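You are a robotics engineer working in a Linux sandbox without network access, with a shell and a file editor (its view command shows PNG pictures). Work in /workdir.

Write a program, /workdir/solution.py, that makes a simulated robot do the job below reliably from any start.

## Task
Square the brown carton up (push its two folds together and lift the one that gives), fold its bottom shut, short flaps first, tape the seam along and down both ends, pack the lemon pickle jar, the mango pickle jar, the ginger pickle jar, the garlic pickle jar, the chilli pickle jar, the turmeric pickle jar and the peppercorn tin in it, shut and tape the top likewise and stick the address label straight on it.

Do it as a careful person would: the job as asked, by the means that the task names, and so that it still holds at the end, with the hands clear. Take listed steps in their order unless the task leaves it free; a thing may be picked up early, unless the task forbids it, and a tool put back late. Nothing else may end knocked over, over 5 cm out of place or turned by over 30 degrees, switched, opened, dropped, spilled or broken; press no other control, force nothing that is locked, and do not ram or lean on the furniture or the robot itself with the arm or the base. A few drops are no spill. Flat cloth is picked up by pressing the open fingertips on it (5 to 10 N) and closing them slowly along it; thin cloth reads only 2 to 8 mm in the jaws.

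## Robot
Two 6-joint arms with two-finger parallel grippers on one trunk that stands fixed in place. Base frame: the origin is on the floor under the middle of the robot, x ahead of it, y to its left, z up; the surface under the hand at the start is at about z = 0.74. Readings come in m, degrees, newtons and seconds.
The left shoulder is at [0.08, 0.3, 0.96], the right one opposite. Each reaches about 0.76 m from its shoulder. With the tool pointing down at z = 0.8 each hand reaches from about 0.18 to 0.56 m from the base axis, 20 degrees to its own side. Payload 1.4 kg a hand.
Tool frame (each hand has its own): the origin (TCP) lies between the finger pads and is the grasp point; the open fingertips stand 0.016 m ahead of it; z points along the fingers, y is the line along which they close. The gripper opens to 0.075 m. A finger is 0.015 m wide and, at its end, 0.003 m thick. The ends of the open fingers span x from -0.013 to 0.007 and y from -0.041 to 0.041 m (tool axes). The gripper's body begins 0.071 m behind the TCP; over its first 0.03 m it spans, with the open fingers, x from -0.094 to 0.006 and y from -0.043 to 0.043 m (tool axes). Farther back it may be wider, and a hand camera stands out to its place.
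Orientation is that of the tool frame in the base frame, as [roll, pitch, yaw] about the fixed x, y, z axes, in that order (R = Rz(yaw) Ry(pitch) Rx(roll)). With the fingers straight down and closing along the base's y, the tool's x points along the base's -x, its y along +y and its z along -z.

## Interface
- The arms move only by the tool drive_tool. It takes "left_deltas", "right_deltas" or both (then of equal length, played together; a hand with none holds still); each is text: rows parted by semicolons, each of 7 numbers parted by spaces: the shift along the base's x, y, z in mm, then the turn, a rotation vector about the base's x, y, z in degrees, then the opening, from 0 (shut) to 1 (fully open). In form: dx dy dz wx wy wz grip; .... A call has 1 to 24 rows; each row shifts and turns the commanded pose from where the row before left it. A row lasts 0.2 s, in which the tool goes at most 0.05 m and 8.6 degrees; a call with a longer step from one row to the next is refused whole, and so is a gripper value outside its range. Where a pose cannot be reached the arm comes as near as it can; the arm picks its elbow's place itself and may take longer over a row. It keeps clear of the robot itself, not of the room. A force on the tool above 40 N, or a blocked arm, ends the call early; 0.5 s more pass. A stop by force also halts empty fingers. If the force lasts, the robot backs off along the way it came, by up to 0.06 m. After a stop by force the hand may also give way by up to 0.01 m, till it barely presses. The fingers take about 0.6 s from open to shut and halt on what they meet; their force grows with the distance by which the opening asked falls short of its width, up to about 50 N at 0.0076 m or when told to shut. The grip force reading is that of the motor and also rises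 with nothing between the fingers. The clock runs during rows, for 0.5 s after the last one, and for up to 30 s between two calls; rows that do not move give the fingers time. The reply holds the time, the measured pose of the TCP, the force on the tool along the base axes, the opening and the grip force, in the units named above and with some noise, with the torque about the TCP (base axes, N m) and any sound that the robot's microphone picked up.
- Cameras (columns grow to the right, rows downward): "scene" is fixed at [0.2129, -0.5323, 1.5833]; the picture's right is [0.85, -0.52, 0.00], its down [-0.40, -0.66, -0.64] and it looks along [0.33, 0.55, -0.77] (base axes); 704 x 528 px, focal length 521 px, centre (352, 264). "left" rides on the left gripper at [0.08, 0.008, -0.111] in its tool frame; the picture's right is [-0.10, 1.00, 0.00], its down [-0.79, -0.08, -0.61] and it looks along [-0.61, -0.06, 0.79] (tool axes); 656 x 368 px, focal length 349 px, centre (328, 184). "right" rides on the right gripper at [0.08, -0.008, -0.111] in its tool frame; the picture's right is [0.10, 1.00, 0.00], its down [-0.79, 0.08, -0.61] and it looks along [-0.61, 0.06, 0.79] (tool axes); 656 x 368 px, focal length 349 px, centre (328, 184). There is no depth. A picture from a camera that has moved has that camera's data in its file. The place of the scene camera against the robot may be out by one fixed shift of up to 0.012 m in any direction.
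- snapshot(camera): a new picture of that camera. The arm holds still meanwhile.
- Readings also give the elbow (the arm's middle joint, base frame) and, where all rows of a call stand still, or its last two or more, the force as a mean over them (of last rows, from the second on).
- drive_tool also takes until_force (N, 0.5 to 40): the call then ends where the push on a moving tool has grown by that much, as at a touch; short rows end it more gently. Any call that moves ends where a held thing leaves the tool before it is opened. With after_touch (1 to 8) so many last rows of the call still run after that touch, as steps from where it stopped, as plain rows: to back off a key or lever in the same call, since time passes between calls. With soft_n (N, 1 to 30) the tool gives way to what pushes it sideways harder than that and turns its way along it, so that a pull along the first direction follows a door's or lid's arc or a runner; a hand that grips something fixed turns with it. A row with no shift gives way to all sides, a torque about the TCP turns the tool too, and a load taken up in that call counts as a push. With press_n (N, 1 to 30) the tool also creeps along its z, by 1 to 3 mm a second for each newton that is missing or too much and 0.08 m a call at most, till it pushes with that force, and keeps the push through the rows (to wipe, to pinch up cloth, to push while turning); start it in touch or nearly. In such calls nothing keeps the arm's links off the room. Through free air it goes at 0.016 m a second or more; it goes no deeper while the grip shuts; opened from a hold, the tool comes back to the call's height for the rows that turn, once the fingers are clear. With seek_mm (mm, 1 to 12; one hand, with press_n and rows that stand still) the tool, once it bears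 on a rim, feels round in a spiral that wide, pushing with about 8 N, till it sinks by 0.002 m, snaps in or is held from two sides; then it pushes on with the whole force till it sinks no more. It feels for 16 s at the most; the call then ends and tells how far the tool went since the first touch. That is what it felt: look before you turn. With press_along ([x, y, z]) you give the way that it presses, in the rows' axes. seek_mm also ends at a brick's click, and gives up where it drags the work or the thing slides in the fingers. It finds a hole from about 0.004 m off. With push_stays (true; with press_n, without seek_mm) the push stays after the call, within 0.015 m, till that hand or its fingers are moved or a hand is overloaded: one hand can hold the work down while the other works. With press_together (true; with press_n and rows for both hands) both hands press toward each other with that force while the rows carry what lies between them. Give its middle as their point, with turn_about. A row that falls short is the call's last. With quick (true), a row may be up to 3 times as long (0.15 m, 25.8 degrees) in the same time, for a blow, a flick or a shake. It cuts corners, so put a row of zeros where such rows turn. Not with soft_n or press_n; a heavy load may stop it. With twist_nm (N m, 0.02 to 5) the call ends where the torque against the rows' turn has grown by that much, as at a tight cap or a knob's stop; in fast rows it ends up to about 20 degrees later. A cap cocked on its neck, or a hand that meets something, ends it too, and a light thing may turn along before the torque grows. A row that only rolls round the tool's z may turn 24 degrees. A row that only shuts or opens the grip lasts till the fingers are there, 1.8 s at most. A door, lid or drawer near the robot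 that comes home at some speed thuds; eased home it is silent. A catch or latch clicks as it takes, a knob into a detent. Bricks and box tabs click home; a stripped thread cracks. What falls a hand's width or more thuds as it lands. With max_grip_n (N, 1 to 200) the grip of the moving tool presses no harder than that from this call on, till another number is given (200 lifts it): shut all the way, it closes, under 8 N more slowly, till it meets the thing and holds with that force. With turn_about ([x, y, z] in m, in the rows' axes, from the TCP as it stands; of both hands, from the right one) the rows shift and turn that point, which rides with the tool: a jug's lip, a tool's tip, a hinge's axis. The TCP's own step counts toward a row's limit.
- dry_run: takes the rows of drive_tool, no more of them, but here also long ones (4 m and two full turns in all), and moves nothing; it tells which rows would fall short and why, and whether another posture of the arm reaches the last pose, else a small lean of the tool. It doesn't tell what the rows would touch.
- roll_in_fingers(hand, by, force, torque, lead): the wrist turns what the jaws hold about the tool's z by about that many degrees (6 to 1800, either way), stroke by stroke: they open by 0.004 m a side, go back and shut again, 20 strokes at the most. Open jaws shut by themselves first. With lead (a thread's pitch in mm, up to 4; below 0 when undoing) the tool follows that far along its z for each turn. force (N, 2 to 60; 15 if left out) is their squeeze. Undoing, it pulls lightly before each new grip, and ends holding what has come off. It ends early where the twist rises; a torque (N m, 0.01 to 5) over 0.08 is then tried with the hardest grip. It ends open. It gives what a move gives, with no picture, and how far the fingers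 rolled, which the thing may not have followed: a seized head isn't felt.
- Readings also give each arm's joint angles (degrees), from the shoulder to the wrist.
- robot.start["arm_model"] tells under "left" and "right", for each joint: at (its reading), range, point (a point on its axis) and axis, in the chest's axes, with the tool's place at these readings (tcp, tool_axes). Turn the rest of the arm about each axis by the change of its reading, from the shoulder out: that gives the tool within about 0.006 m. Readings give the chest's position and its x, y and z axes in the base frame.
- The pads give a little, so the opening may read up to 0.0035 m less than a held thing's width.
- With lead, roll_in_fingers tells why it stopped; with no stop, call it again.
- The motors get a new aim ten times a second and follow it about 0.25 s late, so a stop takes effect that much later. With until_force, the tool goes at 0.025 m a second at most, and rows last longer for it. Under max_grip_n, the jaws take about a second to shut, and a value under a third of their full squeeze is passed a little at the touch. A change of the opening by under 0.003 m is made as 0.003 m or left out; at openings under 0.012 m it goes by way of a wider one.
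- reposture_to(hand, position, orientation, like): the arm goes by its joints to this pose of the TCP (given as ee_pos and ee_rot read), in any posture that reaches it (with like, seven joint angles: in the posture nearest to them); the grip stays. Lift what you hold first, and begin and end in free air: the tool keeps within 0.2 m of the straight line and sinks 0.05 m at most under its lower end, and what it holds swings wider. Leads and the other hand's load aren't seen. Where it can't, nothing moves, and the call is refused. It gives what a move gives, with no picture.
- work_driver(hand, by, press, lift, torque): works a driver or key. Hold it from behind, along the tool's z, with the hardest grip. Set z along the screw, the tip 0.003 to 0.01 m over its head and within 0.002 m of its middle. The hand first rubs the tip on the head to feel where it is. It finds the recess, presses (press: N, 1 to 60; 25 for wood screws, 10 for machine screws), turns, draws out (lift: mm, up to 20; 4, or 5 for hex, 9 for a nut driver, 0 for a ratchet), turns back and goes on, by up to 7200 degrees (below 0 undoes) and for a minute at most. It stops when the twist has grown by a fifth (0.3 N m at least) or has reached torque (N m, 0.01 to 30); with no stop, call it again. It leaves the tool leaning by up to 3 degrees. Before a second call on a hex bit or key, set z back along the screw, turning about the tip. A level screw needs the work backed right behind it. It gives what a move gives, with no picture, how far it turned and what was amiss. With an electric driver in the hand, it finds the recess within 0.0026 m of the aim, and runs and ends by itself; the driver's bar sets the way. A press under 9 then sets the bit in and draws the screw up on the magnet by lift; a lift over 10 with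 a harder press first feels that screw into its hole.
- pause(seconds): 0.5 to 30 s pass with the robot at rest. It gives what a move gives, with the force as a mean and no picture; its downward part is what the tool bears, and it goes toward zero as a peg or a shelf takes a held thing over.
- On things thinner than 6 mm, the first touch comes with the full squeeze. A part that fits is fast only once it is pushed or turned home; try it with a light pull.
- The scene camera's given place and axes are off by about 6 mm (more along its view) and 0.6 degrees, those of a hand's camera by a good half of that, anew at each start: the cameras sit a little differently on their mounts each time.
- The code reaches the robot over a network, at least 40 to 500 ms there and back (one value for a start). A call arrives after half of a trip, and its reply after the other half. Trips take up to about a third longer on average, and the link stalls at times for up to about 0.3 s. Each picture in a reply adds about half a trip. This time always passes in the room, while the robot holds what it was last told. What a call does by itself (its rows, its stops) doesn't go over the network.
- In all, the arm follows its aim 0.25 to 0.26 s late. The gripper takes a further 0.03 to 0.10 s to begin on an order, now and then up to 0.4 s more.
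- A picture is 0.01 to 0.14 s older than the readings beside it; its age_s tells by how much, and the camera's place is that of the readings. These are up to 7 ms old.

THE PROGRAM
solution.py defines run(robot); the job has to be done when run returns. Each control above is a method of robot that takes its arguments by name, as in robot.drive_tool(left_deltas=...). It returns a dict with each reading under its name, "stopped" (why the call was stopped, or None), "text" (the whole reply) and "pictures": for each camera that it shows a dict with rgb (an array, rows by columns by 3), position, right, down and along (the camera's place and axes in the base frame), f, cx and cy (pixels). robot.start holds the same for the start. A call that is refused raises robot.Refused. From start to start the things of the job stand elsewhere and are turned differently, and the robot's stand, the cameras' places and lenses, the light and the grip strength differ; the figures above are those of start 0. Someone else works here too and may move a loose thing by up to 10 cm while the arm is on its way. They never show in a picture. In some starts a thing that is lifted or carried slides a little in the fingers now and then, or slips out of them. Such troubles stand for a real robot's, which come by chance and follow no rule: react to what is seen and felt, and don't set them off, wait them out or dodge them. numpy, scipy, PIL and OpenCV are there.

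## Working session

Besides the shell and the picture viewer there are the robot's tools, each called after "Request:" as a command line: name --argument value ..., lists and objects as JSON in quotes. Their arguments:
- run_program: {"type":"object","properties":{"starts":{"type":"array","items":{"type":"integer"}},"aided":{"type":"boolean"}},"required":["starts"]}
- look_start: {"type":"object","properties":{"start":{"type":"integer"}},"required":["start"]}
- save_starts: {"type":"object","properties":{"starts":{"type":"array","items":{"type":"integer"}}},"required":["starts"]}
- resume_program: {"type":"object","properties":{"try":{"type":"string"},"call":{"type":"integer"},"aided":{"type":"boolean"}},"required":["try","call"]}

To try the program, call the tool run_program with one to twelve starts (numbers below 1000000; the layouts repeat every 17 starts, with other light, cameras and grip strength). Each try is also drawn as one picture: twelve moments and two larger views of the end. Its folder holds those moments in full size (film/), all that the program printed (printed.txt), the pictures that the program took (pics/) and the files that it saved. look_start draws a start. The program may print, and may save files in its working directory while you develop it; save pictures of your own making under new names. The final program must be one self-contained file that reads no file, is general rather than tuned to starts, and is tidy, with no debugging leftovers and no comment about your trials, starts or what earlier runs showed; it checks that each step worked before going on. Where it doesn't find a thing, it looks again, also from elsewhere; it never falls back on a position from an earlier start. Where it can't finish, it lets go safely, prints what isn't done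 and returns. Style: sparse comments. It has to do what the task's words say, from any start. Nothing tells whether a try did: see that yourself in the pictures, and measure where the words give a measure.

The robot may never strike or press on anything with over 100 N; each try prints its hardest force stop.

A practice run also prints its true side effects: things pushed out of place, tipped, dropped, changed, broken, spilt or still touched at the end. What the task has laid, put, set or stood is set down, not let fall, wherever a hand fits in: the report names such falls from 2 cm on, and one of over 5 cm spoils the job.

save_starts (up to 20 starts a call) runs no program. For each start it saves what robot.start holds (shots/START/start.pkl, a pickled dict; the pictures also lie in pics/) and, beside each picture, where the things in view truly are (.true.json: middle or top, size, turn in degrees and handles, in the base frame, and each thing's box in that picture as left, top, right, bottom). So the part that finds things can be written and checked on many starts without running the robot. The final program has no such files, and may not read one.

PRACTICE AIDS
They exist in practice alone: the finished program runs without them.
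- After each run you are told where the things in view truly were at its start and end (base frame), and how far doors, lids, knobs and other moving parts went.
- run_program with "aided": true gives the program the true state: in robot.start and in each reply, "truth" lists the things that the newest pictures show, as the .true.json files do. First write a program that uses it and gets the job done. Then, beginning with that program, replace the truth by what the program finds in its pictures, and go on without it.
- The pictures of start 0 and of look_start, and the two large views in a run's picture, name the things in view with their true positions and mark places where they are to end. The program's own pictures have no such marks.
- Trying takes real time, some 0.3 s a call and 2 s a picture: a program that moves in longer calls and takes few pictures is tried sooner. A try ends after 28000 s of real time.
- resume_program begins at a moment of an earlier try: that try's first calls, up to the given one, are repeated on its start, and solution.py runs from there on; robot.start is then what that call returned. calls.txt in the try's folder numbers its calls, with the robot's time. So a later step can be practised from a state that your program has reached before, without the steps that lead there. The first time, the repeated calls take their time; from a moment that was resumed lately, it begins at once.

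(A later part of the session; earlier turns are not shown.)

Request:
run_program --starts '[80,81,82,83,84,85,86,87,88,89,90,91]'

```text
start 80: the program ran to its end; ended at 1367 s after 675 calls; force stops 1, the hardest at 40 N; side effects: none; picture: runs/113_start80/film.png
truly, at the start (base frame, m): brown carton middle [0.449, -0.055, 0.742], turned -83.0 degrees; lemon pickle jar middle [0.316, 0.128, 0.775], turned 96.0 degrees; brown carton inside top [0.407, -0.06, 0.823], turned -83.0 degrees; mango pickle jar middle [0.463, 0.352, 0.775], turned -175.0 degrees; ginger pickle jar middle [0.501, 0.265, 0.775], turned -133.0 degrees; garlic pickle jar middle [0.566, 0.153, 0.775], turned -18.0 degrees; chilli pickle jar middle [0.622, 0.281, 0.775], turned 155.0 degrees; turmeric pickle jar middle [0.674, 0.08, 0.775], turned -58.0 degrees; peppercorn tin middle [0.433, 0.132, 0.766], turned 103.0 degrees; address label middle [0.778, -0.341, 0.815], turned -95.0 degrees; brown carton front bottom flap middle [0.361, -0.066, 0.742], turned to 0.0 degrees (shut 90.0, open 0.0); brown carton left bottom flap middle [0.361, -0.035, 0.748], turned to 0.0 degrees (shut 90.0, open 0.0); brown carton back bottom flap middle [0.381, -0.224, 0.751], turned to 0.0 degrees (shut 90.0, open 0.0); brown carton left wall middle [0.445, -0.025, 0.748], turned to 2.0 degrees (shut 90.0, open 0.0); brown carton right bottom flap middle [0.389, -0.254, 0.745], turned to -0.0 degrees (shut 90.0, open 0.0); brown carton back wall middle [0.469, -0.213, 0.751], turned to 178.0 degrees (shut 90.0, open 0.0)
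truly, at the end (base frame, m): brown carton middle [0.399, -0.122, 0.79], turned 138.0 degrees; address label middle [0.426, -0.078, 0.84], turned -132.0 degrees; red tape gun middle [0.479, -0.421, 0.769], turned 1.0 degrees; brown carton front top flap middle [0.426, -0.092, 0.838], turned to 90.2 degrees (shut 90.0, open 0.0); brown carton left top flap middle [0.505, -0.109, 0.834], turned to 89.9 degrees (shut 90.0, open 0.0); lemon half middle [0.485, -0.635, 0.757], turned -90.0 degrees; brown carton left wall middle [0.536, -0.135, 0.79], turned to 88.9 degrees (shut 90.0, open 0.0); lemon coaster middle [0.485, -0.635, 0.743], turned -90.0 degrees; brown carton right top flap middle [0.4, -0.012, 0.834], turned to 89.9 degrees (shut 90.0, open 0.0); brown carton right wall middle [0.369, 0.014, 0.79], turned to 88.9 degrees (shut 90.0, open 0.0); slatted press cage middle [0.395, -0.7, 0.768], turned -90.0 degrees
truly, parts that move: brown carton front bottom flap turns from 90 (shut) to 0 (open) degrees: 0 at the start, 0 to 90.5 on the way, 90 at the end; brown carton left bottom flap turns from 90 (shut) to 0 (open) degrees: 0 at the start, -4.2 to 166 on the way, 89.7 at the end; brown carton back bottom flap turns from 90 (shut) to 0 (open) degrees: 0 at the start, -13 to 90.5 on the way, 90.1 at the end; brown carton left wall turns from 90 (shut) to 0 (open) degrees: 2 at the start, 2 to 135.1 on the way, 88.9 at the end; brown carton right bottom flap turns from 90 (shut) to 0 (open) degrees: -0 at the start, -0 to 168.3 on the way, 89.7 at the end; brown carton back wall turns from 90 (shut) to 0 (open) degrees: 178 at the start, 45 to 178 on the way, 91.1 at the end; brown carton left top flap turns from 90 (shut) to 0 (open) degrees: 0 at the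 start, -1.9 to 99.2 on the way, 89.9 at the end; brown carton front top flap turns from 90 (shut) to 0 (open) degrees: 0 at the start, -0.3 to 90.3 on the way, 90.2 at the end
Trouble: stopped in row 6 (right hand): the force on the tool passed its limit at 40 N (the readings are from after the stop); the commanded pose is now the measured one
Done: the carton is packed, taped and labelled.

start 81: the program ran to its end; ended at 1173 s after 700 calls; force stops 0; side effects: none; picture: runs/113_start81/film.png
truly, at the start (base frame, m): brown carton middle [0.43, 0.059, 0.742], turned -88.0 degrees; lemon pickle jar middle [0.362, 0.248, 0.775], turned -55.0 degrees; brown carton inside top [0.388, 0.058, 0.824], turned -88.0 degrees; mango pickle jar middle [0.551, 0.419, 0.775], turned -158.0 degrees; ginger pickle jar middle [0.49, 0.27, 0.775], turned -89.0 degrees; garlic pickle jar middle [0.608, 0.16, 0.775], turned -86.0 degrees; chilli pickle jar middle [0.606, 0.021, 0.775], turned 163.0 degrees; turmeric pickle jar middle [0.644, 0.373, 0.775], turned 103.0 degrees; peppercorn tin middle [0.686, 0.144, 0.766], turned -139.0 degrees; address label middle [0.7, -0.26, 0.815], turned -90.0 degrees; brown carton back bottom flap middle [0.346, -0.103, 0.751], turned to 0.0 degrees (shut 90.0, open 0.0); brown carton front bottom flap middle [0.341, 0.057, 0.742], turned to -0.0 degrees (shut 90.0, open 0.0); brown carton left bottom flap middle [0.344, 0.087, 0.748], turned to 0.0 degrees (shut 90.0, open 0.0); brown carton right bottom flap middle [0.35, -0.133, 0.745], turned to -0.0 degrees (shut 90.0, open 0.0); brown carton left wall middle [0.429, 0.089, 0.748], turned to 2.0 degrees (shut 90.0, open 0.0); brown carton back wall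 middle [0.434, -0.101, 0.751], turned to 178.0 degrees (shut 90.0, open 0.0)
truly, at the end (base frame, m): brown carton middle [0.396, -0.12, 0.79], turned 138.0 degrees; address label middle [0.416, -0.078, 0.84], turned -132.0 degrees; red tape gun middle [0.477, -0.328, 0.769], turned -1.0 degrees; lemon half middle [0.485, -0.535, 0.757], turned -90.0 degrees; slatted press cage middle [0.395, -0.6, 0.768], turned -90.0 degrees; lemon coaster middle [0.485, -0.535, 0.743], turned -90.0 degrees; brown carton front top flap middle [0.423, -0.09, 0.838], turned to 90.2 degrees (shut 90.0, open 0.0); brown carton left top flap middle [0.502, -0.107, 0.834], turned to 89.9 degrees (shut 90.0, open 0.0); brown carton right top flap middle [0.397, -0.01, 0.834], turned to 89.9 degrees (shut 90.0, open 0.0); wooden plunger middle [0.575, -0.585, 0.765], turned -90.0 degrees; brown carton left wall middle [0.533, -0.133, 0.79], turned to 88.9 degrees (shut 90.0, open 0.0); brown carton right wall middle [0.367, 0.017, 0.79], turned to 88.9 degrees (shut 90.0, open 0.0); ribbed drain disc middle [0.475, -0.64, 0.746], turned -90.0 degrees
truly, parts that move: brown carton back bottom flap turns from 90 (shut) to 0 (open) degrees: 0 at the start, -17 to 90.4 on the way, 90 at the end; brown carton front bottom flap turns from 90 (shut) to 0 (open) degrees: -0 at the start, -1.4 to 90.3 on the way, 90 at the end; brown carton left bottom flap turns from 90 (shut) to 0 (open) degrees: 0 at the start, -1.9 to 166.4 on the way, 89.7 at the end; brown carton right bottom flap turns from 90 (shut) to 0 (open) degrees: -0 at the start, -0.7 to 169.9 on the way, 89.7 at the end; brown carton left wall turns from 90 (shut) to 0 (open) degrees: 2 at the start, 2 to 135 on the way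, 88.9 at the end; brown carton back wall turns from 90 (shut) to 0 (open) degrees: 178 at the start, 45 to 178 on the way, 91.1 at the end; brown carton right wall turns from 90 (shut) to 0 (open) degrees: 2 at the start, 2 to 135.1 on the way, 88.9 at the end; brown carton right top flap turns from 90 (shut) to 0 (open) degrees: -0 at the start, -4.1 to 101.1 on the way, 89.9 at the end
Trouble: stopped in row 6 (left hand): the held thing left the tool; the commanded pose is now the measured one
Done: the carton is packed, taped and labelled.

start 82: the program ran to its end; ended at 1108 s after 635 calls; force stops 0; side effects: none; picture: runs/113_start82/film.png
truly, at the start (base frame, m): brown carton middle [0.385, 0.06, 0.742], turned -59.0 degrees; lemon pickle jar middle [0.442, 0.264, 0.775], turned 56.0 degrees; brown carton inside top [0.349, 0.038, 0.823], turned -59.0 degrees; mango pickle jar middle [0.442, 0.372, 0.775], turned 156.0 degrees; ginger pickle jar middle [0.332, 0.242, 0.775], turned 112.0 degrees; garlic pickle jar middle [0.573, 0.392, 0.775], turned -70.0 degrees; chilli pickle jar middle [0.537, 0.306, 0.775], turned 110.0 degrees; turmeric pickle jar middle [0.302, 0.32, 0.775], turned 3.0 degrees; peppercorn tin middle [0.582, 0.077, 0.766], turned -100.0 degrees; address label middle [0.679, -0.308, 0.815], turned -76.0 degrees; brown carton left bottom flap middle [0.297, 0.041, 0.748], turned to 0.0 degrees (shut 90.0, open 0.0); brown carton front bottom flap middle [0.309, 0.013, 0.742], turned to 0.0 degrees (shut 90.0, open 0.0); brown carton back bottom flap middle [0.393, -0.123, 0.751], turned to 0.0 degrees (shut 90.0, open 0.0); brown carton left wall middle [0.369, 0.085, 0.748], turned to 2.0 degrees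 (shut 90.0, open 0.0); brown carton back wall middle [0.469, -0.077, 0.751], turned to 178.0 degrees (shut 90.0, open 0.0); brown carton left top flap middle [0.442, 0.13, 0.748], turned to 0.0 degrees (shut 90.0, open 0.0)
truly, at the end (base frame, m): brown carton middle [0.393, -0.128, 0.79], turned 137.0 degrees; address label middle [0.418, -0.078, 0.84], turned -133.0 degrees; red tape gun middle [0.429, -0.369, 0.769], turned 0.0 degrees; lemon half middle [0.435, -0.585, 0.757], turned -90.0 degrees; brown carton front top flap middle [0.421, -0.098, 0.838], turned to 90.2 degrees (shut 90.0, open 0.0); lemon coaster middle [0.435, -0.585, 0.743], turned -90.0 degrees; brown carton left top flap middle [0.5, -0.116, 0.834], turned to 89.9 degrees (shut 90.0, open 0.0); slatted press cage middle [0.345, -0.65, 0.768], turned -90.0 degrees; brown carton left wall middle [0.53, -0.143, 0.79], turned to 89.0 degrees (shut 90.0, open 0.0); wooden plunger middle [0.525, -0.635, 0.765], turned -90.0 degrees; brown carton right top flap middle [0.396, -0.018, 0.834], turned to 89.9 degrees (shut 90.0, open 0.0); brown carton right wall middle [0.366, 0.009, 0.79], turned to 89.0 degrees (shut 90.0, open 0.0)
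truly, parts that move: brown carton left bottom flap turns from 90 (shut) to 0 (open) degrees: 0 at the start, -2.4 to 165.2 on the way, 89.7 at the end; brown carton front bottom flap turns from 90 (shut) to 0 (open) degrees: 0 at the start, -7.8 to 90.3 on the way, 90 at the end; brown carton back bottom flap turns from 90 (shut) to 0 (open) degrees: 0 at the start, -15.6 to 90.4 on the way, 90 at the end; brown carton left wall turns from 90 (shut) to 0 (open) degrees: 2 at the start, 2 to 135 on the way, 89 at the end; brown carton back wall turns from 90 (shut) to 0 (open) degrees: 178 at the start, 45 to 178 on the way, 91 at the end; brown carton left top flap turns from 90 (shut) to 0 (open) degrees: 0 at the start, -1.7 to 99 on the way, 89.9 at the end; brown carton front top flap turns from 90 (shut) to 0 (open) degrees: 0 at the start, -0.6 to 90.3 on the way, 90.2 at the end; brown carton right bottom flap turns from 90 (shut) to 0 (open) degrees: -0 at the start, -0.7 to 168.8 on the way, 89.7 at the end
Done: the carton is packed, taped and labelled.

start 83: the program ran to its end; ended at 879 s after 539 calls; force stops 1, the hardest at 40 N; side effects: none; picture: runs/113_start83/film.png
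truly, at the start (base frame, m): brown carton middle [0.438, 0.056, 0.742], turned -72.0 degrees; lemon pickle jar middle [0.324, 0.236, 0.775], turned 138.0 degrees; brown carton inside top [0.398, 0.043, 0.823], turned -72.0 degrees; mango pickle jar middle [0.394, 0.385, 0.775], turned -36.0 degrees; ginger pickle jar middle [0.479, 0.234, 0.775], turned -75.0 degrees; garlic pickle jar middle [0.505, 0.375, 0.775], turned 111.0 degrees; chilli pickle jar middle [0.409, 0.476, 0.775], turned 161.0 degrees; turmeric pickle jar middle [0.591, 0.297, 0.775], turned -91.0 degrees; peppercorn tin middle [0.649, 0.033, 0.766], turned 156.0 degrees; address label middle [0.671, -0.297, 0.815], turned -123.0 degrees; brown carton front bottom flap middle [0.353, 0.029, 0.742], turned to 0.0 degrees (shut 90.0, open 0.0); brown carton left bottom flap middle [0.348, 0.059, 0.748], turned to 0.0 degrees (shut 90.0, open 0.0); brown carton back bottom flap middle [0.403, -0.123, 0.751], turned to 0.0 degrees (shut 90.0, open 0.0); brown carton left wall middle [0.428, 0.085, 0.748], turned to 2.0 degrees (shut 90.0, open 0.0); brown carton right bottom flap middle [0.416, -0.151, 0.745], turned to -0.0 degrees (shut 90.0, open 0.0); brown carton back wall middle [0.487, -0.096, 0.751], turned to 178.0 degrees (shut 90.0, open 0.0)
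truly, at the end (base frame, m): brown carton middle [0.426, -0.103, 0.79], turned 155.0 degrees; lemon pickle jar middle [0.527, -0.085, 0.782], turned 60.0 degrees; ginger pickle jar middle [0.478, -0.097, 0.782], turned -8.0 degrees; address label middle [0.671, -0.297, 0.815], turned -123.0 degrees; red tape gun middle [0.405, -0.39, 0.769], turned 52.0 degrees; brown carton front top flap middle [0.426, -0.103, 0.879], turned to 0.1 degrees (shut 90.0, open 0.0); lemon half middle [0.435, -0.585, 0.757], turned -90.0 degrees; brown carton right top flap middle [0.391, 0.003, 0.855], turned to 59.7 degrees (shut 90.0, open 0.0); lemon coaster middle [0.435, -0.585, 0.743], turned -90.0 degrees; brown carton back top flap middle [0.495, 0.045, 0.879], turned to 1.0 degrees (shut 90.0, open 0.0); slatted press cage middle [0.345, -0.65, 0.768], turned -90.0 degrees; brown carton right wall middle [0.359, 0.018, 0.79], turned to 90.3 degrees (shut 90.0, open 0.0); brown carton left top flap middle [0.554, -0.072, 0.874], turned to 12.2 degrees (shut 90.0, open 0.0); wooden plunger middle [0.525, -0.635, 0.765], turned -90.0 degrees
truly, parts that move: brown carton front bottom flap turns from 90 (shut) to 0 (open) degrees: 0 at the start, -3.6 to 90.4 on the way, 90 at the end; brown carton left bottom flap turns from 90 (shut) to 0 (open) degrees: 0 at the start, -0.4 to 166.5 on the way, 90 at the end; brown carton back bottom flap turns from 90 (shut) to 0 (open) degrees: 0 at the start, -15.7 to 90.5 on the way, 90.3 at the end; brown carton left wall turns from 90 (shut) to 0 (open) degrees: 2 at the start, 2 to 135 on the way, 90.3 at the end; brown carton right bottom flap turns from 90 (shut) to 0 (open) degrees: -0 at the start, -0.3 to 168.2 on the way,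 89.9 at the end; brown carton back wall turns from 90 (shut) to 0 (open) degrees: 178 at the start, 45 to 178 on the way, 89.7 at the end; brown carton left top flap turns from 90 (shut) to 0 (open) degrees: 0 at the start, -2.6 to 34.8 on the way, 12.2 at the end; brown carton right wall turns from 90 (shut) to 0 (open) degrees: 2 at the start, 2 to 135 on the way, 90.3 at the end
Trouble: stopped in row 19 (left hand): the force on the tool passed its limit at 40 N (the readings are from after the stop); the commanded pose is now the measured one
Trouble: the flap is not in the jaws
Trouble: the flap is not in the jaws
Trouble: the flap is not in the jaws
Trouble: the flap is not in the jaws
Not done: fold the top, tape the top, put the tape gun back, stick the label on, press the label down.

start 84: the program ran to its end; ended at 973 s after 606 calls; force stops 0; side effects: none; picture: runs/113_start84/film.png
truly, at the start (base frame, m): brown carton middle [0.485, 0.03, 0.742], turned -90.0 degrees; lemon pickle jar middle [0.614, 0.384, 0.775], turned -97.0 degrees; brown carton inside top [0.443, 0.03, 0.823], turned -90.0 degrees; mango pickle jar middle [0.659, 0.267, 0.775], turned -32.0 degrees; ginger pickle jar middle [0.664, 0.148, 0.775], turned 95.0 degrees; garlic pickle jar middle [0.4, 0.392, 0.775], turned -12.0 degrees; chilli pickle jar middle [0.47, 0.221, 0.775], turned 180.0 degrees; turmeric pickle jar middle [0.373, 0.186, 0.775], turned 87.0 degrees; peppercorn tin middle [0.652, -0.042, 0.766], turned -121.0 degrees; address label middle [0.7, -0.31, 0.815], turned -90.0 degrees; brown carton back bottom flap middle [0.396, -0.13, 0.751], turned to 0.0 degrees (shut 90.0, open 0.0); brown carton front bottom flap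 middle [0.396, 0.03, 0.742], turned to 0.0 degrees (shut 90.0, open 0.0); brown carton left bottom flap middle [0.4, 0.06, 0.748], turned to 0.0 degrees (shut 90.0, open 0.0); brown carton right bottom flap middle [0.4, -0.16, 0.745], turned to -0.0 degrees (shut 90.0, open 0.0); brown carton back wall middle [0.485, -0.13, 0.751], turned to 178.0 degrees (shut 90.0, open 0.0); brown carton left wall middle [0.485, 0.06, 0.748], turned to 2.0 degrees (shut 90.0, open 0.0)
truly, at the end (base frame, m): brown carton middle [0.394, -0.11, 0.79], turned 136.0 degrees; address label middle [0.417, -0.059, 0.84], turned -132.0 degrees; red tape gun middle [0.477, -0.372, 0.769], turned 0.0 degrees; lemon half middle [0.485, -0.585, 0.757], turned -90.0 degrees; brown carton left top flap middle [0.5, -0.101, 0.834], turned to 89.9 degrees (shut 90.0, open 0.0); lemon coaster middle [0.485, -0.585, 0.743], turned -90.0 degrees; brown carton front top flap middle [0.422, -0.081, 0.838], turned to 90.2 degrees (shut 90.0, open 0.0); slatted press cage middle [0.395, -0.65, 0.768], turned -90.0 degrees; brown carton right top flap middle [0.399, 0.0, 0.834], turned to 89.9 degrees (shut 90.0, open 0.0); brown carton left wall middle [0.53, -0.129, 0.79], turned to 89.0 degrees (shut 90.0, open 0.0); brown carton right wall middle [0.37, 0.028, 0.79], turned to 89.0 degrees (shut 90.0, open 0.0)
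truly, parts that move: brown carton back bottom flap turns from 90 (shut) to 0 (open) degrees: 0 at the start, -11.8 to 90.4 on the way, 90 at the end; brown carton front bottom flap turns from 90 (shut) to 0 (open) degrees: 0 at the start, -1.5 to 90.3 on the way, 90 at the end; brown carton left bottom flap turns from 90 (shut) to 0 (open) degrees: 0 at the start, -0.8 to 166 on the way, 89.8 at the end; brown carton right bottom flap turns from 90 (shut) to 0 (open) degrees: -0 at the start, -0 to 169.9 on the way, 89.7 at the end; brown carton back wall turns from 90 (shut) to 0 (open) degrees: 178 at the start, 45 to 178 on the way, 91 at the end; brown carton left wall turns from 90 (shut) to 0 (open) degrees: 2 at the start, 2 to 135 on the way, 89 at the end; brown carton right wall turns from 90 (shut) to 0 (open) degrees: 2 at the start, 2 to 135 on the way, 89 at the end; brown carton right top flap turns from 90 (shut) to 0 (open) degrees: -0 at the start, -0.1 to 101.1 on the way, 89.9 at the end
Done: the carton is packed, taped and labelled.

start 85: the program ran to its end; ended at 990 s after 632 calls; force stops 0; side effects: none; picture: runs/113_start85/film.png
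truly, at the start (base frame, m): brown carton middle [0.401, 0.014, 0.742], turned -78.0 degrees; lemon pickle jar middle [0.308, 0.204, 0.775], turned 126.0 degrees; brown carton inside top [0.36, 0.005, 0.824], turned -78.0 degrees; mango pickle jar middle [0.564, 0.45, 0.775], turned 49.0 degrees; ginger pickle jar middle [0.432, 0.452, 0.775], turned 179.0 degrees; garlic pickle jar middle [0.304, 0.289, 0.775], turned 35.0 degrees; chilli pickle jar middle [0.623, 0.077, 0.775], turned -30.0 degrees; turmeric pickle jar middle [0.412, 0.331, 0.775], turned 7.0 degrees; peppercorn tin middle [0.55, 0.165, 0.766], turned -175.0 degrees; address label middle [0.766, -0.304, 0.815], turned -66.0 degrees; brown carton left bottom flap middle [0.312, 0.026, 0.748], turned to 0.0 degrees (shut 90.0, open 0.0); brown carton front bottom flap middle [0.315, -0.004, 0.742], turned to -0.0 degrees (shut 90.0, open 0.0); brown carton left wall middle [0.395, 0.044, 0.748], turned to 2.0 degrees (shut 90.0, open 0.0); brown carton back bottom flap middle [0.349, -0.161, 0.751], turned to 0.0 degrees (shut 90.0, open 0.0); brown carton right bottom flap middle [0.359, -0.189, 0.745], turned to -0.0 degrees (shut 90.0, open 0.0); brown carton back wall middle [0.435, -0.142, 0.751], turned to 178.0 degrees (shut 90.0, open 0.0)
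truly, at the end (base frame, m): brown carton middle [0.394, -0.114, 0.79], turned 137.0 degrees; address label middle [0.417, -0.068, 0.84], turned -131.0 degrees; red tape gun middle [0.431, -0.374, 0.769], turned 1.0 degrees; lemon half middle [0.435, -0.585, 0.757], turned -90.0 degrees; lemon coaster middle [0.435, -0.585, 0.743], turned -90.0 degrees; brown carton front top flap middle [0.421, -0.084, 0.838], turned to 90.2 degrees (shut 90.0, open 0.0); brown carton left top flap middle [0.5, -0.102, 0.834], turned to 89.9 degrees (shut 90.0, open 0.0); brown carton left wall middle [0.53, -0.13, 0.79], turned to 89.0 degrees (shut 90.0, open 0.0); brown carton right top flap middle [0.397, -0.004, 0.834], turned to 89.9 degrees (shut 90.0, open 0.0); brown carton right wall middle [0.367, 0.023, 0.79], turned to 89.0 degrees (shut 90.0, open 0.0); wooden plunger middle [0.525, -0.635, 0.765], turned -90.0 degrees
truly, parts that move: brown carton left bottom flap turns from 90 (shut) to 0 (open) degrees: 0 at the start, -1.4 to 165.8 on the way, 89.7 at the end; brown carton front bottom flap turns from 90 (shut) to 0 (open) degrees: -0 at the start, -4.3 to 90.4 on the way, 90 at the end; brown carton left wall turns from 90 (shut) to 0 (open) degrees: 2 at the start, 2 to 135 on the way, 89 at the end; brown carton back bottom flap turns from 90 (shut) to 0 (open) degrees: 0 at the start, -16.1 to 90.4 on the way, 90 at the end; brown carton right bottom flap turns from 90 (shut) to 0 (open) degrees: -0 at the start, -0 to 170.1 on the way, 89.7 at the end; brown carton back wall turns from 90 (shut) to 0 (open) degrees: 178 at the start, 45 to 178 on the way, 91 at the end; brown carton left top flap turns from 90 (shut) to 0 (open) degrees: 0 at the start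, -4 to 98.8 on the way, 89.9 at the end; brown carton front top flap turns from 90 (shut) to 0 (open) degrees: -0 at the start, -0.7 to 90.3 on the way, 90.2 at the end
Done: the carton is packed, taped and labelled.

start 86: the program ran to its end; ended at 1025 s after 654 calls; force stops 0; side effects: none; picture: runs/113_start86/film.png
truly, at the start (base frame, m): brown carton middle [0.396, -0.011, 0.742], turned -100.0 degrees; lemon pickle jar middle [0.498, 0.161, 0.775], turned 104.0 degrees; brown carton inside top [0.354, -0.003, 0.823], turned -100.0 degrees; mango pickle jar middle [0.265, 0.215, 0.775], turned 162.0 degrees; ginger pickle jar middle [0.386, 0.178, 0.775], turned -117.0 degrees; garlic pickle jar middle [0.505, 0.296, 0.775], turned 149.0 degrees; chilli pickle jar middle [0.585, 0.089, 0.775], turned -107.0 degrees; turmeric pickle jar middle [0.619, 0.296, 0.775], turned 59.0 degrees; peppercorn tin middle [0.579, -0.012, 0.766], turned 5.0 degrees; address label middle [0.649, -0.354, 0.815], turned -66.0 degrees; brown carton back bottom flap middle [0.28, -0.152, 0.751], turned to 0.0 degrees (shut 90.0, open 0.0); brown carton back wall middle [0.367, -0.168, 0.751], turned to 178.0 degrees (shut 90.0, open 0.0); brown carton right bottom flap middle [0.278, -0.182, 0.745], turned to -0.0 degrees (shut 90.0, open 0.0); brown carton right wall middle [0.361, -0.198, 0.745], turned to 2.0 degrees (shut 90.0, open 0.0); brown carton front bottom flap middle [0.308, 0.005, 0.742], turned to 0.0 degrees (shut 90.0, open 0.0); brown carton back top flap middle [0.454, -0.184, 0.751], turned to 0.0 degrees (shut 90.0, open 0.0)
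truly, at the end (base frame, m): brown carton middle [0.402, -0.132, 0.79], turned 139.0 degrees; address label middle [0.417, -0.089, 0.84], turned -133.0 degrees; red tape gun middle [0.38, -0.423, 0.769], turned 2.0 degrees; brown carton front top flap middle [0.429, -0.101, 0.838], turned to 90.2 degrees (shut 90.0, open 0.0); brown carton left top flap middle [0.508, -0.116, 0.834], turned to 89.9 degrees (shut 90.0, open 0.0); lemon half middle [0.385, -0.635, 0.757], turned -90.0 degrees; lemon coaster middle [0.385, -0.635, 0.743], turned -90.0 degrees; brown carton left wall middle [0.54, -0.142, 0.79], turned to 89.0 degrees (shut 90.0, open 0.0); label feeder middle [0.673, -0.343, 0.777], turned -66.0 degrees; brown carton right top flap middle [0.401, -0.022, 0.834], turned to 89.9 degrees (shut 90.0, open 0.0); brown carton right wall middle [0.37, 0.004, 0.79], turned to 89.0 degrees (shut 90.0, open 0.0)
truly, parts that move: brown carton back bottom flap turns from 90 (shut) to 0 (open) degrees: 0 at the start, -12.9 to 90.4 on the way, 90 at the end; brown carton back wall turns from 90 (shut) to 0 (open) degrees: 178 at the start, 45 to 178 on the way, 91 at the end; brown carton right bottom flap turns from 90 (shut) to 0 (open) degrees: -0 at the start, -0 to 168.1 on the way, 89.7 at the end; brown carton right wall turns from 90 (shut) to 0 (open) degrees: 2 at the start, 2 to 135 on the way, 89 at the end; brown carton front bottom flap turns from 90 (shut) to 0 (open) degrees: 0 at the start, -1.5 to 90.4 on the way, 90 at the end; brown carton back top flap turns from 90 (shut) to 0 (open) degrees: 0 at the start, 0 to 90.3 on the way, 90.2 at the end; brown carton left bottom flap turns from 90 (shut) to 0 (open) degrees: 0 at the start, -0.6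 to 166.3 on the way, 89.8 at the end; brown carton left wall turns from 90 (shut) to 0 (open) degrees: 2 at the start, 2 to 135 on the way, 89 at the end
Trouble: stopped in row 6 (left hand): the held thing left the tool; the commanded pose is now the measured one
Done: the carton is packed, taped and labelled.

start 87: the program ran to its end; ended at 1068 s after 623 calls; force stops 0; side effects: none; picture: runs/113_start87/film.png
truly, at the start (base frame, m): brown carton middle [0.435, -0.07, 0.742], turned -90.0 degrees; lemon pickle jar middle [0.317, 0.129, 0.775], turned -117.0 degrees; brown carton inside top [0.393, -0.07, 0.823], turned -90.0 degrees; mango pickle jar middle [0.483, 0.282, 0.775], turned -104.0 degrees; ginger pickle jar middle [0.449, 0.101, 0.775], turned -111.0 degrees; garlic pickle jar middle [0.392, 0.271, 0.775], turned -17.0 degrees; chilli pickle jar middle [0.429, 0.181, 0.775], turned 22.0 degrees; turmeric pickle jar middle [0.296, 0.252, 0.775], turned 52.0 degrees; peppercorn tin middle [0.537, 0.171, 0.766], turned 158.0 degrees; address label middle [0.65, -0.41, 0.815], turned -90.0 degrees; brown carton left bottom flap middle [0.35, -0.04, 0.748], turned to 0.0 degrees (shut 90.0, open 0.0); brown carton front bottom flap middle [0.346, -0.07, 0.742], turned to 0.0 degrees (shut 90.0, open 0.0); brown carton left wall middle [0.435, -0.04, 0.748], turned to 2.0 degrees (shut 90.0, open 0.0); brown carton back bottom flap middle [0.346, -0.23, 0.751], turned to 0.0 degrees (shut 90.0, open 0.0); brown carton right bottom flap middle [0.35, -0.26, 0.745], turned to -0.0 degrees (shut 90.0, open 0.0); brown carton back wall middle [0.435, -0.23, 0.751], turned to 178.0 degrees (shut 90.0, open 0.0)
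truly, at the end (base frame, m): brown carton middle [0.391, -0.123, 0.79], turned 137.0 degrees; address label middle [0.416, -0.073, 0.84], turned -132.0 degrees; red tape gun middle [0.43, -0.472, 0.769], turned 1.0 degrees; brown carton left top flap middle [0.497, -0.112, 0.834], turned to 89.9 degrees (shut 90.0, open 0.0); brown carton front top flap middle [0.419, -0.094, 0.838], turned to 90.2 degrees (shut 90.0, open 0.0); brown carton left wall middle [0.528, -0.139, 0.79], turned to 89.0 degrees (shut 90.0, open 0.0); label feeder middle [0.676, -0.41, 0.777], turned -90.0 degrees; brown carton right top flap middle [0.394, -0.014, 0.834], turned to 89.9 degrees (shut 90.0, open 0.0); brown carton right wall middle [0.364, 0.014, 0.79], turned to 89.0 degrees (shut 90.0, open 0.0); lemon half middle [0.435, -0.685, 0.757], turned -90.0 degrees
truly, parts that move: brown carton left bottom flap turns from 90 (shut) to 0 (open) degrees: 0 at the start, -2.8 to 165.4 on the way, 89.8 at the end; brown carton front bottom flap turns from 90 (shut) to 0 (open) degrees: 0 at the start, -1.5 to 90.4 on the way, 90 at the end; brown carton left wall turns from 90 (shut) to 0 (open) degrees: 2 at the start, 2 to 135 on the way, 89 at the end; brown carton back bottom flap turns from 90 (shut) to 0 (open) degrees: 0 at the start, -13.2 to 90.5 on the way, 90 at the end; brown carton right bottom flap turns from 90 (shut) to 0 (open) degrees: -0 at the start, -0 to 169.8 on the way, 89.7 at the end; brown carton back wall turns from 90 (shut) to 0 (open) degrees: 178 at the start, 45 to 178 on the way, 91 at the end; brown carton left top flap turns from 90 (shut) to 0 (open) degrees: 0 at the start, -1.7 to 99.3 on the way, 89.9 at the end; brown carton front top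 flap turns from 90 (shut) to 0 (open) degrees: 0 at the start, -0.9 to 90.3 on the way, 90.2 at the end
Done: the carton is packed, taped and labelled.

start 88: the program ran to its end; ended at 1015 s after 623 calls; force stops 0; side effects: none; picture: runs/113_start88/film.png
truly, at the start (base frame, m): brown carton middle [0.365, 0.053, 0.742], turned -57.0 degrees; lemon pickle jar middle [0.65, -0.011, 0.775], turned 153.0 degrees; brown carton inside top [0.33, 0.031, 0.823], turned -57.0 degrees; mango pickle jar middle [0.331, 0.281, 0.775], turned -77.0 degrees; ginger pickle jar middle [0.423, 0.238, 0.775], turned 60.0 degrees; garlic pickle jar middle [0.454, 0.376, 0.775], turned 16.0 degrees; chilli pickle jar middle [0.622, 0.294, 0.775], turned -132.0 degrees; turmeric pickle jar middle [0.539, 0.199, 0.775], turned 169.0 degrees; peppercorn tin middle [0.65, 0.206, 0.766], turned 170.0 degrees; address label middle [0.667, -0.339, 0.815], turned -90.0 degrees; brown carton left top flap middle [0.421, 0.125, 0.748], turned to 0.0 degrees (shut 90.0, open 0.0); brown carton left wall middle [0.349, 0.079, 0.748], turned to 2.0 degrees (shut 90.0, open 0.0); brown carton front bottom flap middle [0.291, 0.005, 0.742], turned to 0.0 degrees (shut 90.0, open 0.0); brown carton left bottom flap middle [0.278, 0.033, 0.748], turned to 0.0 degrees (shut 90.0, open 0.0); brown carton front top flap middle [0.44, 0.101, 0.742], turned to 0.0 degrees (shut 90.0, open 0.0); brown carton back bottom flap middle [0.377, -0.129, 0.751], turned to 0.0 degrees (shut 90.0, open 0.0)
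truly, at the end (base frame, m): brown carton middle [0.401, -0.123, 0.79], turned 137.0 degrees; address label middle [0.424, -0.081, 0.84], turned -133.0 degrees; red tape gun middle [0.428, -0.374, 0.769], turned 1.0 degrees; lemon half middle [0.435, -0.585, 0.757], turned -90.0 degrees; lemon coaster middle [0.435, -0.585, 0.743], turned -90.0 degrees; brown carton front top flap middle [0.428, -0.093, 0.838], turned to 90.2 degrees (shut 90.0, open 0.0); brown carton left top flap middle [0.507, -0.11, 0.834], turned to 89.9 degrees (shut 90.0, open 0.0); brown carton left wall middle [0.537, -0.137, 0.79], turned to 88.9 degrees (shut 90.0, open 0.0); wooden plunger middle [0.525, -0.635, 0.765], turned -90.0 degrees; brown carton right top flap middle [0.403, -0.013, 0.834], turned to 89.9 degrees (shut 90.0, open 0.0); brown carton right wall middle [0.373, 0.014, 0.79], turned to 88.9 degrees (shut 90.0, open 0.0); label feeder middle [0.693, -0.339, 0.777], turned -90.0 degrees
truly, parts that move: brown carton left top flap turns from 90 (shut) to 0 (open) degrees: 0 at the start, -2.3 to 99 on the way, 89.9 at the end; brown carton left wall turns from 90 (shut) to 0 (open) degrees: 2 at the start, 2 to 135 on the way, 88.9 at the end; brown carton front bottom flap turns from 90 (shut) to 0 (open) degrees: 0 at the start, -2.2 to 90.4 on the way, 90 at the end; brown carton left bottom flap turns from 90 (shut) to 0 (open) degrees: 0 at the start, -1.6 to 165.5 on the way, 89.7 at the end; brown carton front top flap turns from 90 (shut) to 0 (open) degrees: 0 at the start, -0.9 to 90.3 on the way, 90.2 at the end; brown carton back bottom flap turns from 90 (shut) to 0 (open) degrees: 0 at the start, -15.7 to 90.4 on the way, 90.1 at the end; brown carton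 back wall turns from 90 (shut) to 0 (open) degrees: 178 at the start, 45 to 178 on the way, 91.1 at the end; brown carton back top flap turns from 90 (shut) to 0 (open) degrees: 0 at the start, 0 to 90.3 on the way, 90.1 at the end
Done: the carton is packed, taped and labelled.

start 89: the program ran to its end; ended at 1202 s after 671 calls; force stops 0; side effects: none; picture: runs/113_start89/film.png
truly, at the start (base frame, m): brown carton middle [0.45, -0.048, 0.742], turned -97.0 degrees; lemon pickle jar middle [0.279, 0.247, 0.775], turned -104.0 degrees; brown carton inside top [0.408, -0.043, 0.824], turned -97.0 degrees; mango pickle jar middle [0.304, 0.142, 0.775], turned 66.0 degrees; ginger pickle jar middle [0.429, 0.197, 0.775], turned 83.0 degrees; garlic pickle jar middle [0.317, 0.38, 0.775], turned 171.0 degrees; chilli pickle jar middle [0.543, 0.16, 0.775], turned -97.0 degrees; turmeric pickle jar middle [0.534, 0.277, 0.775], turned 6.0 degrees; peppercorn tin middle [0.404, 0.283, 0.766], turned 45.0 degrees; address label middle [0.738, -0.324, 0.815], turned -100.0 degrees; brown carton left bottom flap middle [0.37, -0.008, 0.748], turned to 0.0 degrees (shut 90.0, open 0.0); brown carton front bottom flap middle [0.362, -0.038, 0.742], turned to -0.0 degrees (shut 90.0, open 0.0); brown carton back bottom flap middle [0.343, -0.197, 0.751], turned to 0.0 degrees (shut 90.0, open 0.0); brown carton left wall middle [0.454, -0.018, 0.748], turned to 2.0 degrees (shut 90.0, open 0.0); brown carton right bottom flap middle [0.343, -0.227, 0.745], turned to -0.0 degrees (shut 90.0, open 0.0); brown carton back wall middle [0.431, -0.207, 0.751], turned to 178.0 degrees (shut 90.0, open 0.0)
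truly, at the end (base frame, m): brown carton middle [0.395, -0.124, 0.79], turned 138.0 degrees; address label middle [0.418, -0.078, 0.84], turned -133.0 degrees; red tape gun middle [0.438, -0.427, 0.769], turned 1.0 degrees; brown carton front top flap middle [0.422, -0.093, 0.838], turned to 90.2 degrees (shut 90.0, open 0.0); brown carton left top flap middle [0.501, -0.11, 0.834], turned to 89.9 degrees (shut 90.0, open 0.0); lemon half middle [0.435, -0.635, 0.757], turned -90.0 degrees; brown carton left wall middle [0.532, -0.136, 0.79], turned to 88.9 degrees (shut 90.0, open 0.0); lemon coaster middle [0.435, -0.635, 0.743], turned -90.0 degrees; brown carton right top flap middle [0.396, -0.014, 0.834], turned to 89.9 degrees (shut 90.0, open 0.0); brown carton right wall middle [0.365, 0.013, 0.79], turned to 88.9 degrees (shut 90.0, open 0.0)
truly, parts that move: brown carton left bottom flap turns from 90 (shut) to 0 (open) degrees: 0 at the start, -1.1 to 165 on the way, 89.9 at the end; brown carton front bottom flap turns from 90 (shut) to 0 (open) degrees: -0 at the start, -2.4 to 90.3 on the way, 90 at the end; brown carton back bottom flap turns from 90 (shut) to 0 (open) degrees: 0 at the start, -12.3 to 90.4 on the way, 90.1 at the end; brown carton left wall turns from 90 (shut) to 0 (open) degrees: 2 at the start, 2 to 135 on the way, 88.9 at the end; brown carton right bottom flap turns from 90 (shut) to 0 (open) degrees: -0 at the start, -0 to 168.1 on the way, 89.7 at the end; brown carton back wall turns from 90 (shut) to 0 (open) degrees: 178 at the start, 45 to 178 on the way, 91.1 at the end; brown carton left top flap turns from 90 (shut) to 0 (open) degrees: 0 at the start, -1.8 to 99.3 on the way, 89.9 at the end; brown carton front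 top flap turns from 90 (shut) to 0 (open) degrees: -0 at the start, -0.8 to 90.3 on the way, 90.2 at the end
Trouble: the tape does not catch on the carton
Done: the carton is packed, taped and labelled.

start 90: the program ran to its end; ended at 1054 s after 606 calls; force stops 0; side effects: none; picture: runs/113_start90/film.png
truly, at the start (base frame, m): brown carton middle [0.403, 0.038, 0.742], turned -69.0 degrees; lemon pickle jar middle [0.436, 0.296, 0.775], turned 19.0 degrees; brown carton inside top [0.363, 0.023, 0.823], turned -69.0 degrees; mango pickle jar middle [0.353, 0.232, 0.775], turned -27.0 degrees; ginger pickle jar middle [0.298, 0.366, 0.775], turned 144.0 degrees; garlic pickle jar middle [0.646, 0.294, 0.775], turned 17.0 degrees; chilli pickle jar middle [0.469, 0.209, 0.775], turned -118.0 degrees; turmeric pickle jar middle [0.403, 0.408, 0.775], turned -31.0 degrees; peppercorn tin middle [0.62, 0.145, 0.766], turned -84.0 degrees; address label middle [0.678, -0.339, 0.815], turned -119.0 degrees; brown carton left bottom flap middle [0.313, 0.035, 0.748], turned to 0.0 degrees (shut 90.0, open 0.0); brown carton front bottom flap middle [0.32, 0.006, 0.742], turned to 0.0 degrees (shut 90.0, open 0.0); brown carton left wall middle [0.392, 0.066, 0.748], turned to 2.0 degrees (shut 90.0, open 0.0); brown carton back bottom flap middle [0.378, -0.143, 0.751], turned to 0.0 degrees (shut 90.0, open 0.0); brown carton right bottom flap middle [0.393, -0.17, 0.745], turned to -0.0 degrees (shut 90.0, open 0.0); brown carton back wall middle [0.461, -0.111, 0.751], turned to 178.0 degrees (shut 90.0, open 0.0)
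truly, at the end (base frame, m): brown carton middle [0.396, -0.11, 0.79], turned 137.0 degrees; address label middle [0.421, -0.063, 0.84], turned -131.0 degrees; red tape gun middle [0.431, -0.373, 0.769], turned 1.0 degrees; lemon half middle [0.435, -0.585, 0.757], turned -90.0 degrees; lemon coaster middle [0.435, -0.585, 0.743], turned -90.0 degrees; brown carton front top flap middle [0.424, -0.08, 0.838], turned to 90.2 degrees (shut 90.0, open 0.0); brown carton left top flap middle [0.503, -0.097, 0.834], turned to 89.9 degrees (shut 90.0, open 0.0); slatted press cage middle [0.345, -0.65, 0.768], turned -90.0 degrees; brown carton left wall middle [0.533, -0.124, 0.79], turned to 89.0 degrees (shut 90.0, open 0.0); brown carton right top flap middle [0.399, 0.0, 0.834], turned to 89.9 degrees (shut 90.0, open 0.0); brown carton right wall middle [0.369, 0.027, 0.79], turned to 89.0 degrees (shut 90.0, open 0.0); wooden plunger middle [0.525, -0.635, 0.765], turned -90.0 degrees; label feeder middle [0.701, -0.351, 0.777], turned -119.0 degrees
truly, parts that move: brown carton left bottom flap turns from 90 (shut) to 0 (open) degrees: 0 at the start, -0.1 to 164.9 on the way, 89.7 at the end; brown carton front bottom flap turns from 90 (shut) to 0 (open) degrees: 0 at the start, -4.7 to 90.3 on the way, 90 at the end; brown carton left wall turns from 90 (shut) to 0 (open) degrees: 2 at the start, 2 to 135 on the way, 89 at the end; brown carton back bottom flap turns from 90 (shut) to 0 (open) degrees: 0 at the start, -16.9 to 90.5 on the way, 90 at the end; brown carton right bottom flap turns from 90 (shut) to 0 (open) degrees: -0 at the start, -0 to 169.7 on the way, 89.7 at the end; brown carton back wall turns from 90 (shut) to 0 (open) degrees: 178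 at the start, 45 to 178 on the way, 91 at the end; brown carton left top flap turns from 90 (shut) to 0 (open) degrees: 0 at the start, -5 to 100.3 on the way, 89.9 at the end; brown carton front top flap turns from 90 (shut) to 0 (open) degrees: 0 at the start, -0.2 to 90.3 on the way, 90.2 at the end
Trouble: stopped in row 6 (left hand): the held thing left the tool; the commanded pose is now the measured one
Done: the carton is packed, taped and labelled.

start 91: the program ran to its end; ended at 1271 s after 708 calls; force stops 1, the hardest at 40 N; side effects: none; picture: runs/113_start91/film.png
truly, at the start (base frame, m): brown carton middle [0.435, 0.03, 0.742], turned -90.0 degrees; lemon pickle jar middle [0.26, 0.24, 0.775], turned -124.0 degrees; brown carton inside top [0.393, 0.03, 0.823], turned -90.0 degrees; mango pickle jar middle [0.376, 0.186, 0.775], turned -51.0 degrees; ginger pickle jar middle [0.609, 0.344, 0.775], turned -44.0 degrees; garlic pickle jar middle [0.402, 0.403, 0.775], turned 85.0 degrees; chilli pickle jar middle [0.565, 0.22, 0.775], turned 149.0 degrees; turmeric pickle jar middle [0.604, 0.131, 0.775], turned -24.0 degrees; peppercorn tin middle [0.643, 0.263, 0.766], turned 78.0 degrees; address label middle [0.65, -0.31, 0.815], turned -90.0 degrees; brown carton back bottom flap middle [0.346, -0.13, 0.751], turned to 0.0 degrees (shut 90.0, open 0.0); brown carton front bottom flap middle [0.346, 0.03, 0.742], turned to 0.0 degrees (shut 90.0, open 0.0); brown carton left bottom flap middle [0.35, 0.06, 0.748], turned to 0.0 degrees (shut 90.0, open 0.0); brown carton right bottom flap middle [0.35, -0.16, 0.745], turned to -0.0 degrees (shut 90.0, open 0.0); brown carton back wall middle [0.435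, -0.13, 0.751], turned to 178.0 degrees (shut 90.0, open 0.0); brown carton left wall middle [0.435, 0.06, 0.748], turned to 2.0 degrees (shut 90.0, open 0.0)
truly, at the end (base frame, m): brown carton middle [0.406, -0.126, 0.79], turned 137.0 degrees; address label middle [0.688, -0.315, 0.815], turned -109.0 degrees; red tape gun middle [0.43, -0.376, 0.769], turned 1.0 degrees; lemon half middle [0.435, -0.585, 0.757], turned -90.0 degrees; lemon coaster middle [0.435, -0.585, 0.743], turned -90.0 degrees; brown carton front top flap middle [0.434, -0.096, 0.838], turned to 90.2 degrees (shut 90.0, open 0.0); brown carton left top flap middle [0.513, -0.114, 0.834], turned to 89.9 degrees (shut 90.0, open 0.0); slatted press cage middle [0.345, -0.65, 0.768], turned -90.0 degrees; brown carton left wall middle [0.543, -0.141, 0.79], turned to 88.9 degrees (shut 90.0, open 0.0); wooden plunger middle [0.525, -0.635, 0.765], turned -90.0 degrees; label feeder middle [0.678, -0.312, 0.777], turned -87.0 degrees; brown carton right wall middle [0.379, 0.011, 0.79], turned to 88.9 degrees (shut 90.0, open 0.0); brown carton right top flap middle [0.41, -0.016, 0.834], turned to 89.9 degrees (shut 90.0, open 0.0)
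truly, parts that move: brown carton back bottom flap turns from 90 (shut) to 0 (open) degrees: 0 at the start, -13 to 90.5 on the way, 90 at the end; brown carton front bottom flap turns from 90 (shut) to 0 (open) degrees: 0 at the start, -6.1 to 90.4 on the way, 90 at the end; brown carton left bottom flap turns from 90 (shut) to 0 (open) degrees: 0 at the start, 0 to 165.1 on the way, 89.7 at the end; brown carton right bottom flap turns from 90 (shut) to 0 (open) degrees: -0 at the start, -0 to 169.1 on the way, 89.7 at the end; brown carton back wall turns from 90 (shut) to 0 (open) degrees: 178 at the start, 45 to 178 on the way, 91.1 at the end; brown carton left wall turns from 90 (shut) to 0 (open) degrees: 2 at the start, 2 to 135 on the way, 88.9 at the end; brown carton left top flap turns from 90 (shut) to 0 (open) degrees: 0 at the start, -1.8 to 99.6 on the way, 89.9 at the end; brown carton right wall turns from 90 (shut) to 0 (open) degrees: 2 at the start, 2 to 135 on the way, 88.9 at the end
Trouble: stopped in row 7 (left hand): the held thing left the tool; the commanded pose is now the measured one
Trouble: the label is not on the carton
Trouble: stopped in row 4 (right hand): the held thing left the tool; the commanded pose is now the measured one
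Trouble: stopped in row 4 (right hand): the held thing left the tool; the commanded pose is now the measured one
Trouble: stopped in row 3 (right hand): the held thing left the tool; the commanded pose is now the measured one
Trouble: stopped in row 3 (right hand): the force on the tool passed its limit at 40 N (the readings are from after the stop); the commanded pose is now the measured one
Not done: stick the label on, press the label down.
```

```bash
cd /workdir; ls runs | tail -20; cat runs/113_start83/printed.txt | tail -30; echo; cat runs/113_start91/printed.txt | tail -30
```

```text
110_start74
110_start75
110_start76
110_start77
110_start78
110_start79
111_start70
112_start70
113_start80
113_start81
113_start82
113_start83
113_start84
113_start85
113_start86
113_start87
113_start88
113_start89
113_start90
113_start91
Trouble: stopped in row 19 (left hand): the force on the tool passed its limit at 40 N (the readings are from after the stop); the commanded pose is now the measured one
Trouble: the flap is not in the jaws
Trouble: the flap is not in the jaws
Trouble: the flap is not in the jaws
Trouble: the flap is not in the jaws
Not done: fold the top, tape the top, put the tape gun back, stick the label on, press the label down.

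Trouble: stopped in row 7 (left hand): the held thing left the tool; the commanded pose is now the measured one
Trouble: the label is not on the carton
Trouble: stopped in row 4 (right hand): the held thing left the tool; the commanded pose is now the measured one
Trouble: stopped in row 4 (right hand): the held thing left the tool; the commanded pose is now the measured one
Trouble: stopped in row 3 (right hand): the held thing left the tool; the commanded pose is now the measured one
Trouble: stopped in row 3 (right hand): the force on the tool passed its limit at 40 N (the readings are from after the stop); the commanded pose is now the measured one
Not done: stick the label on, press the label down.
```

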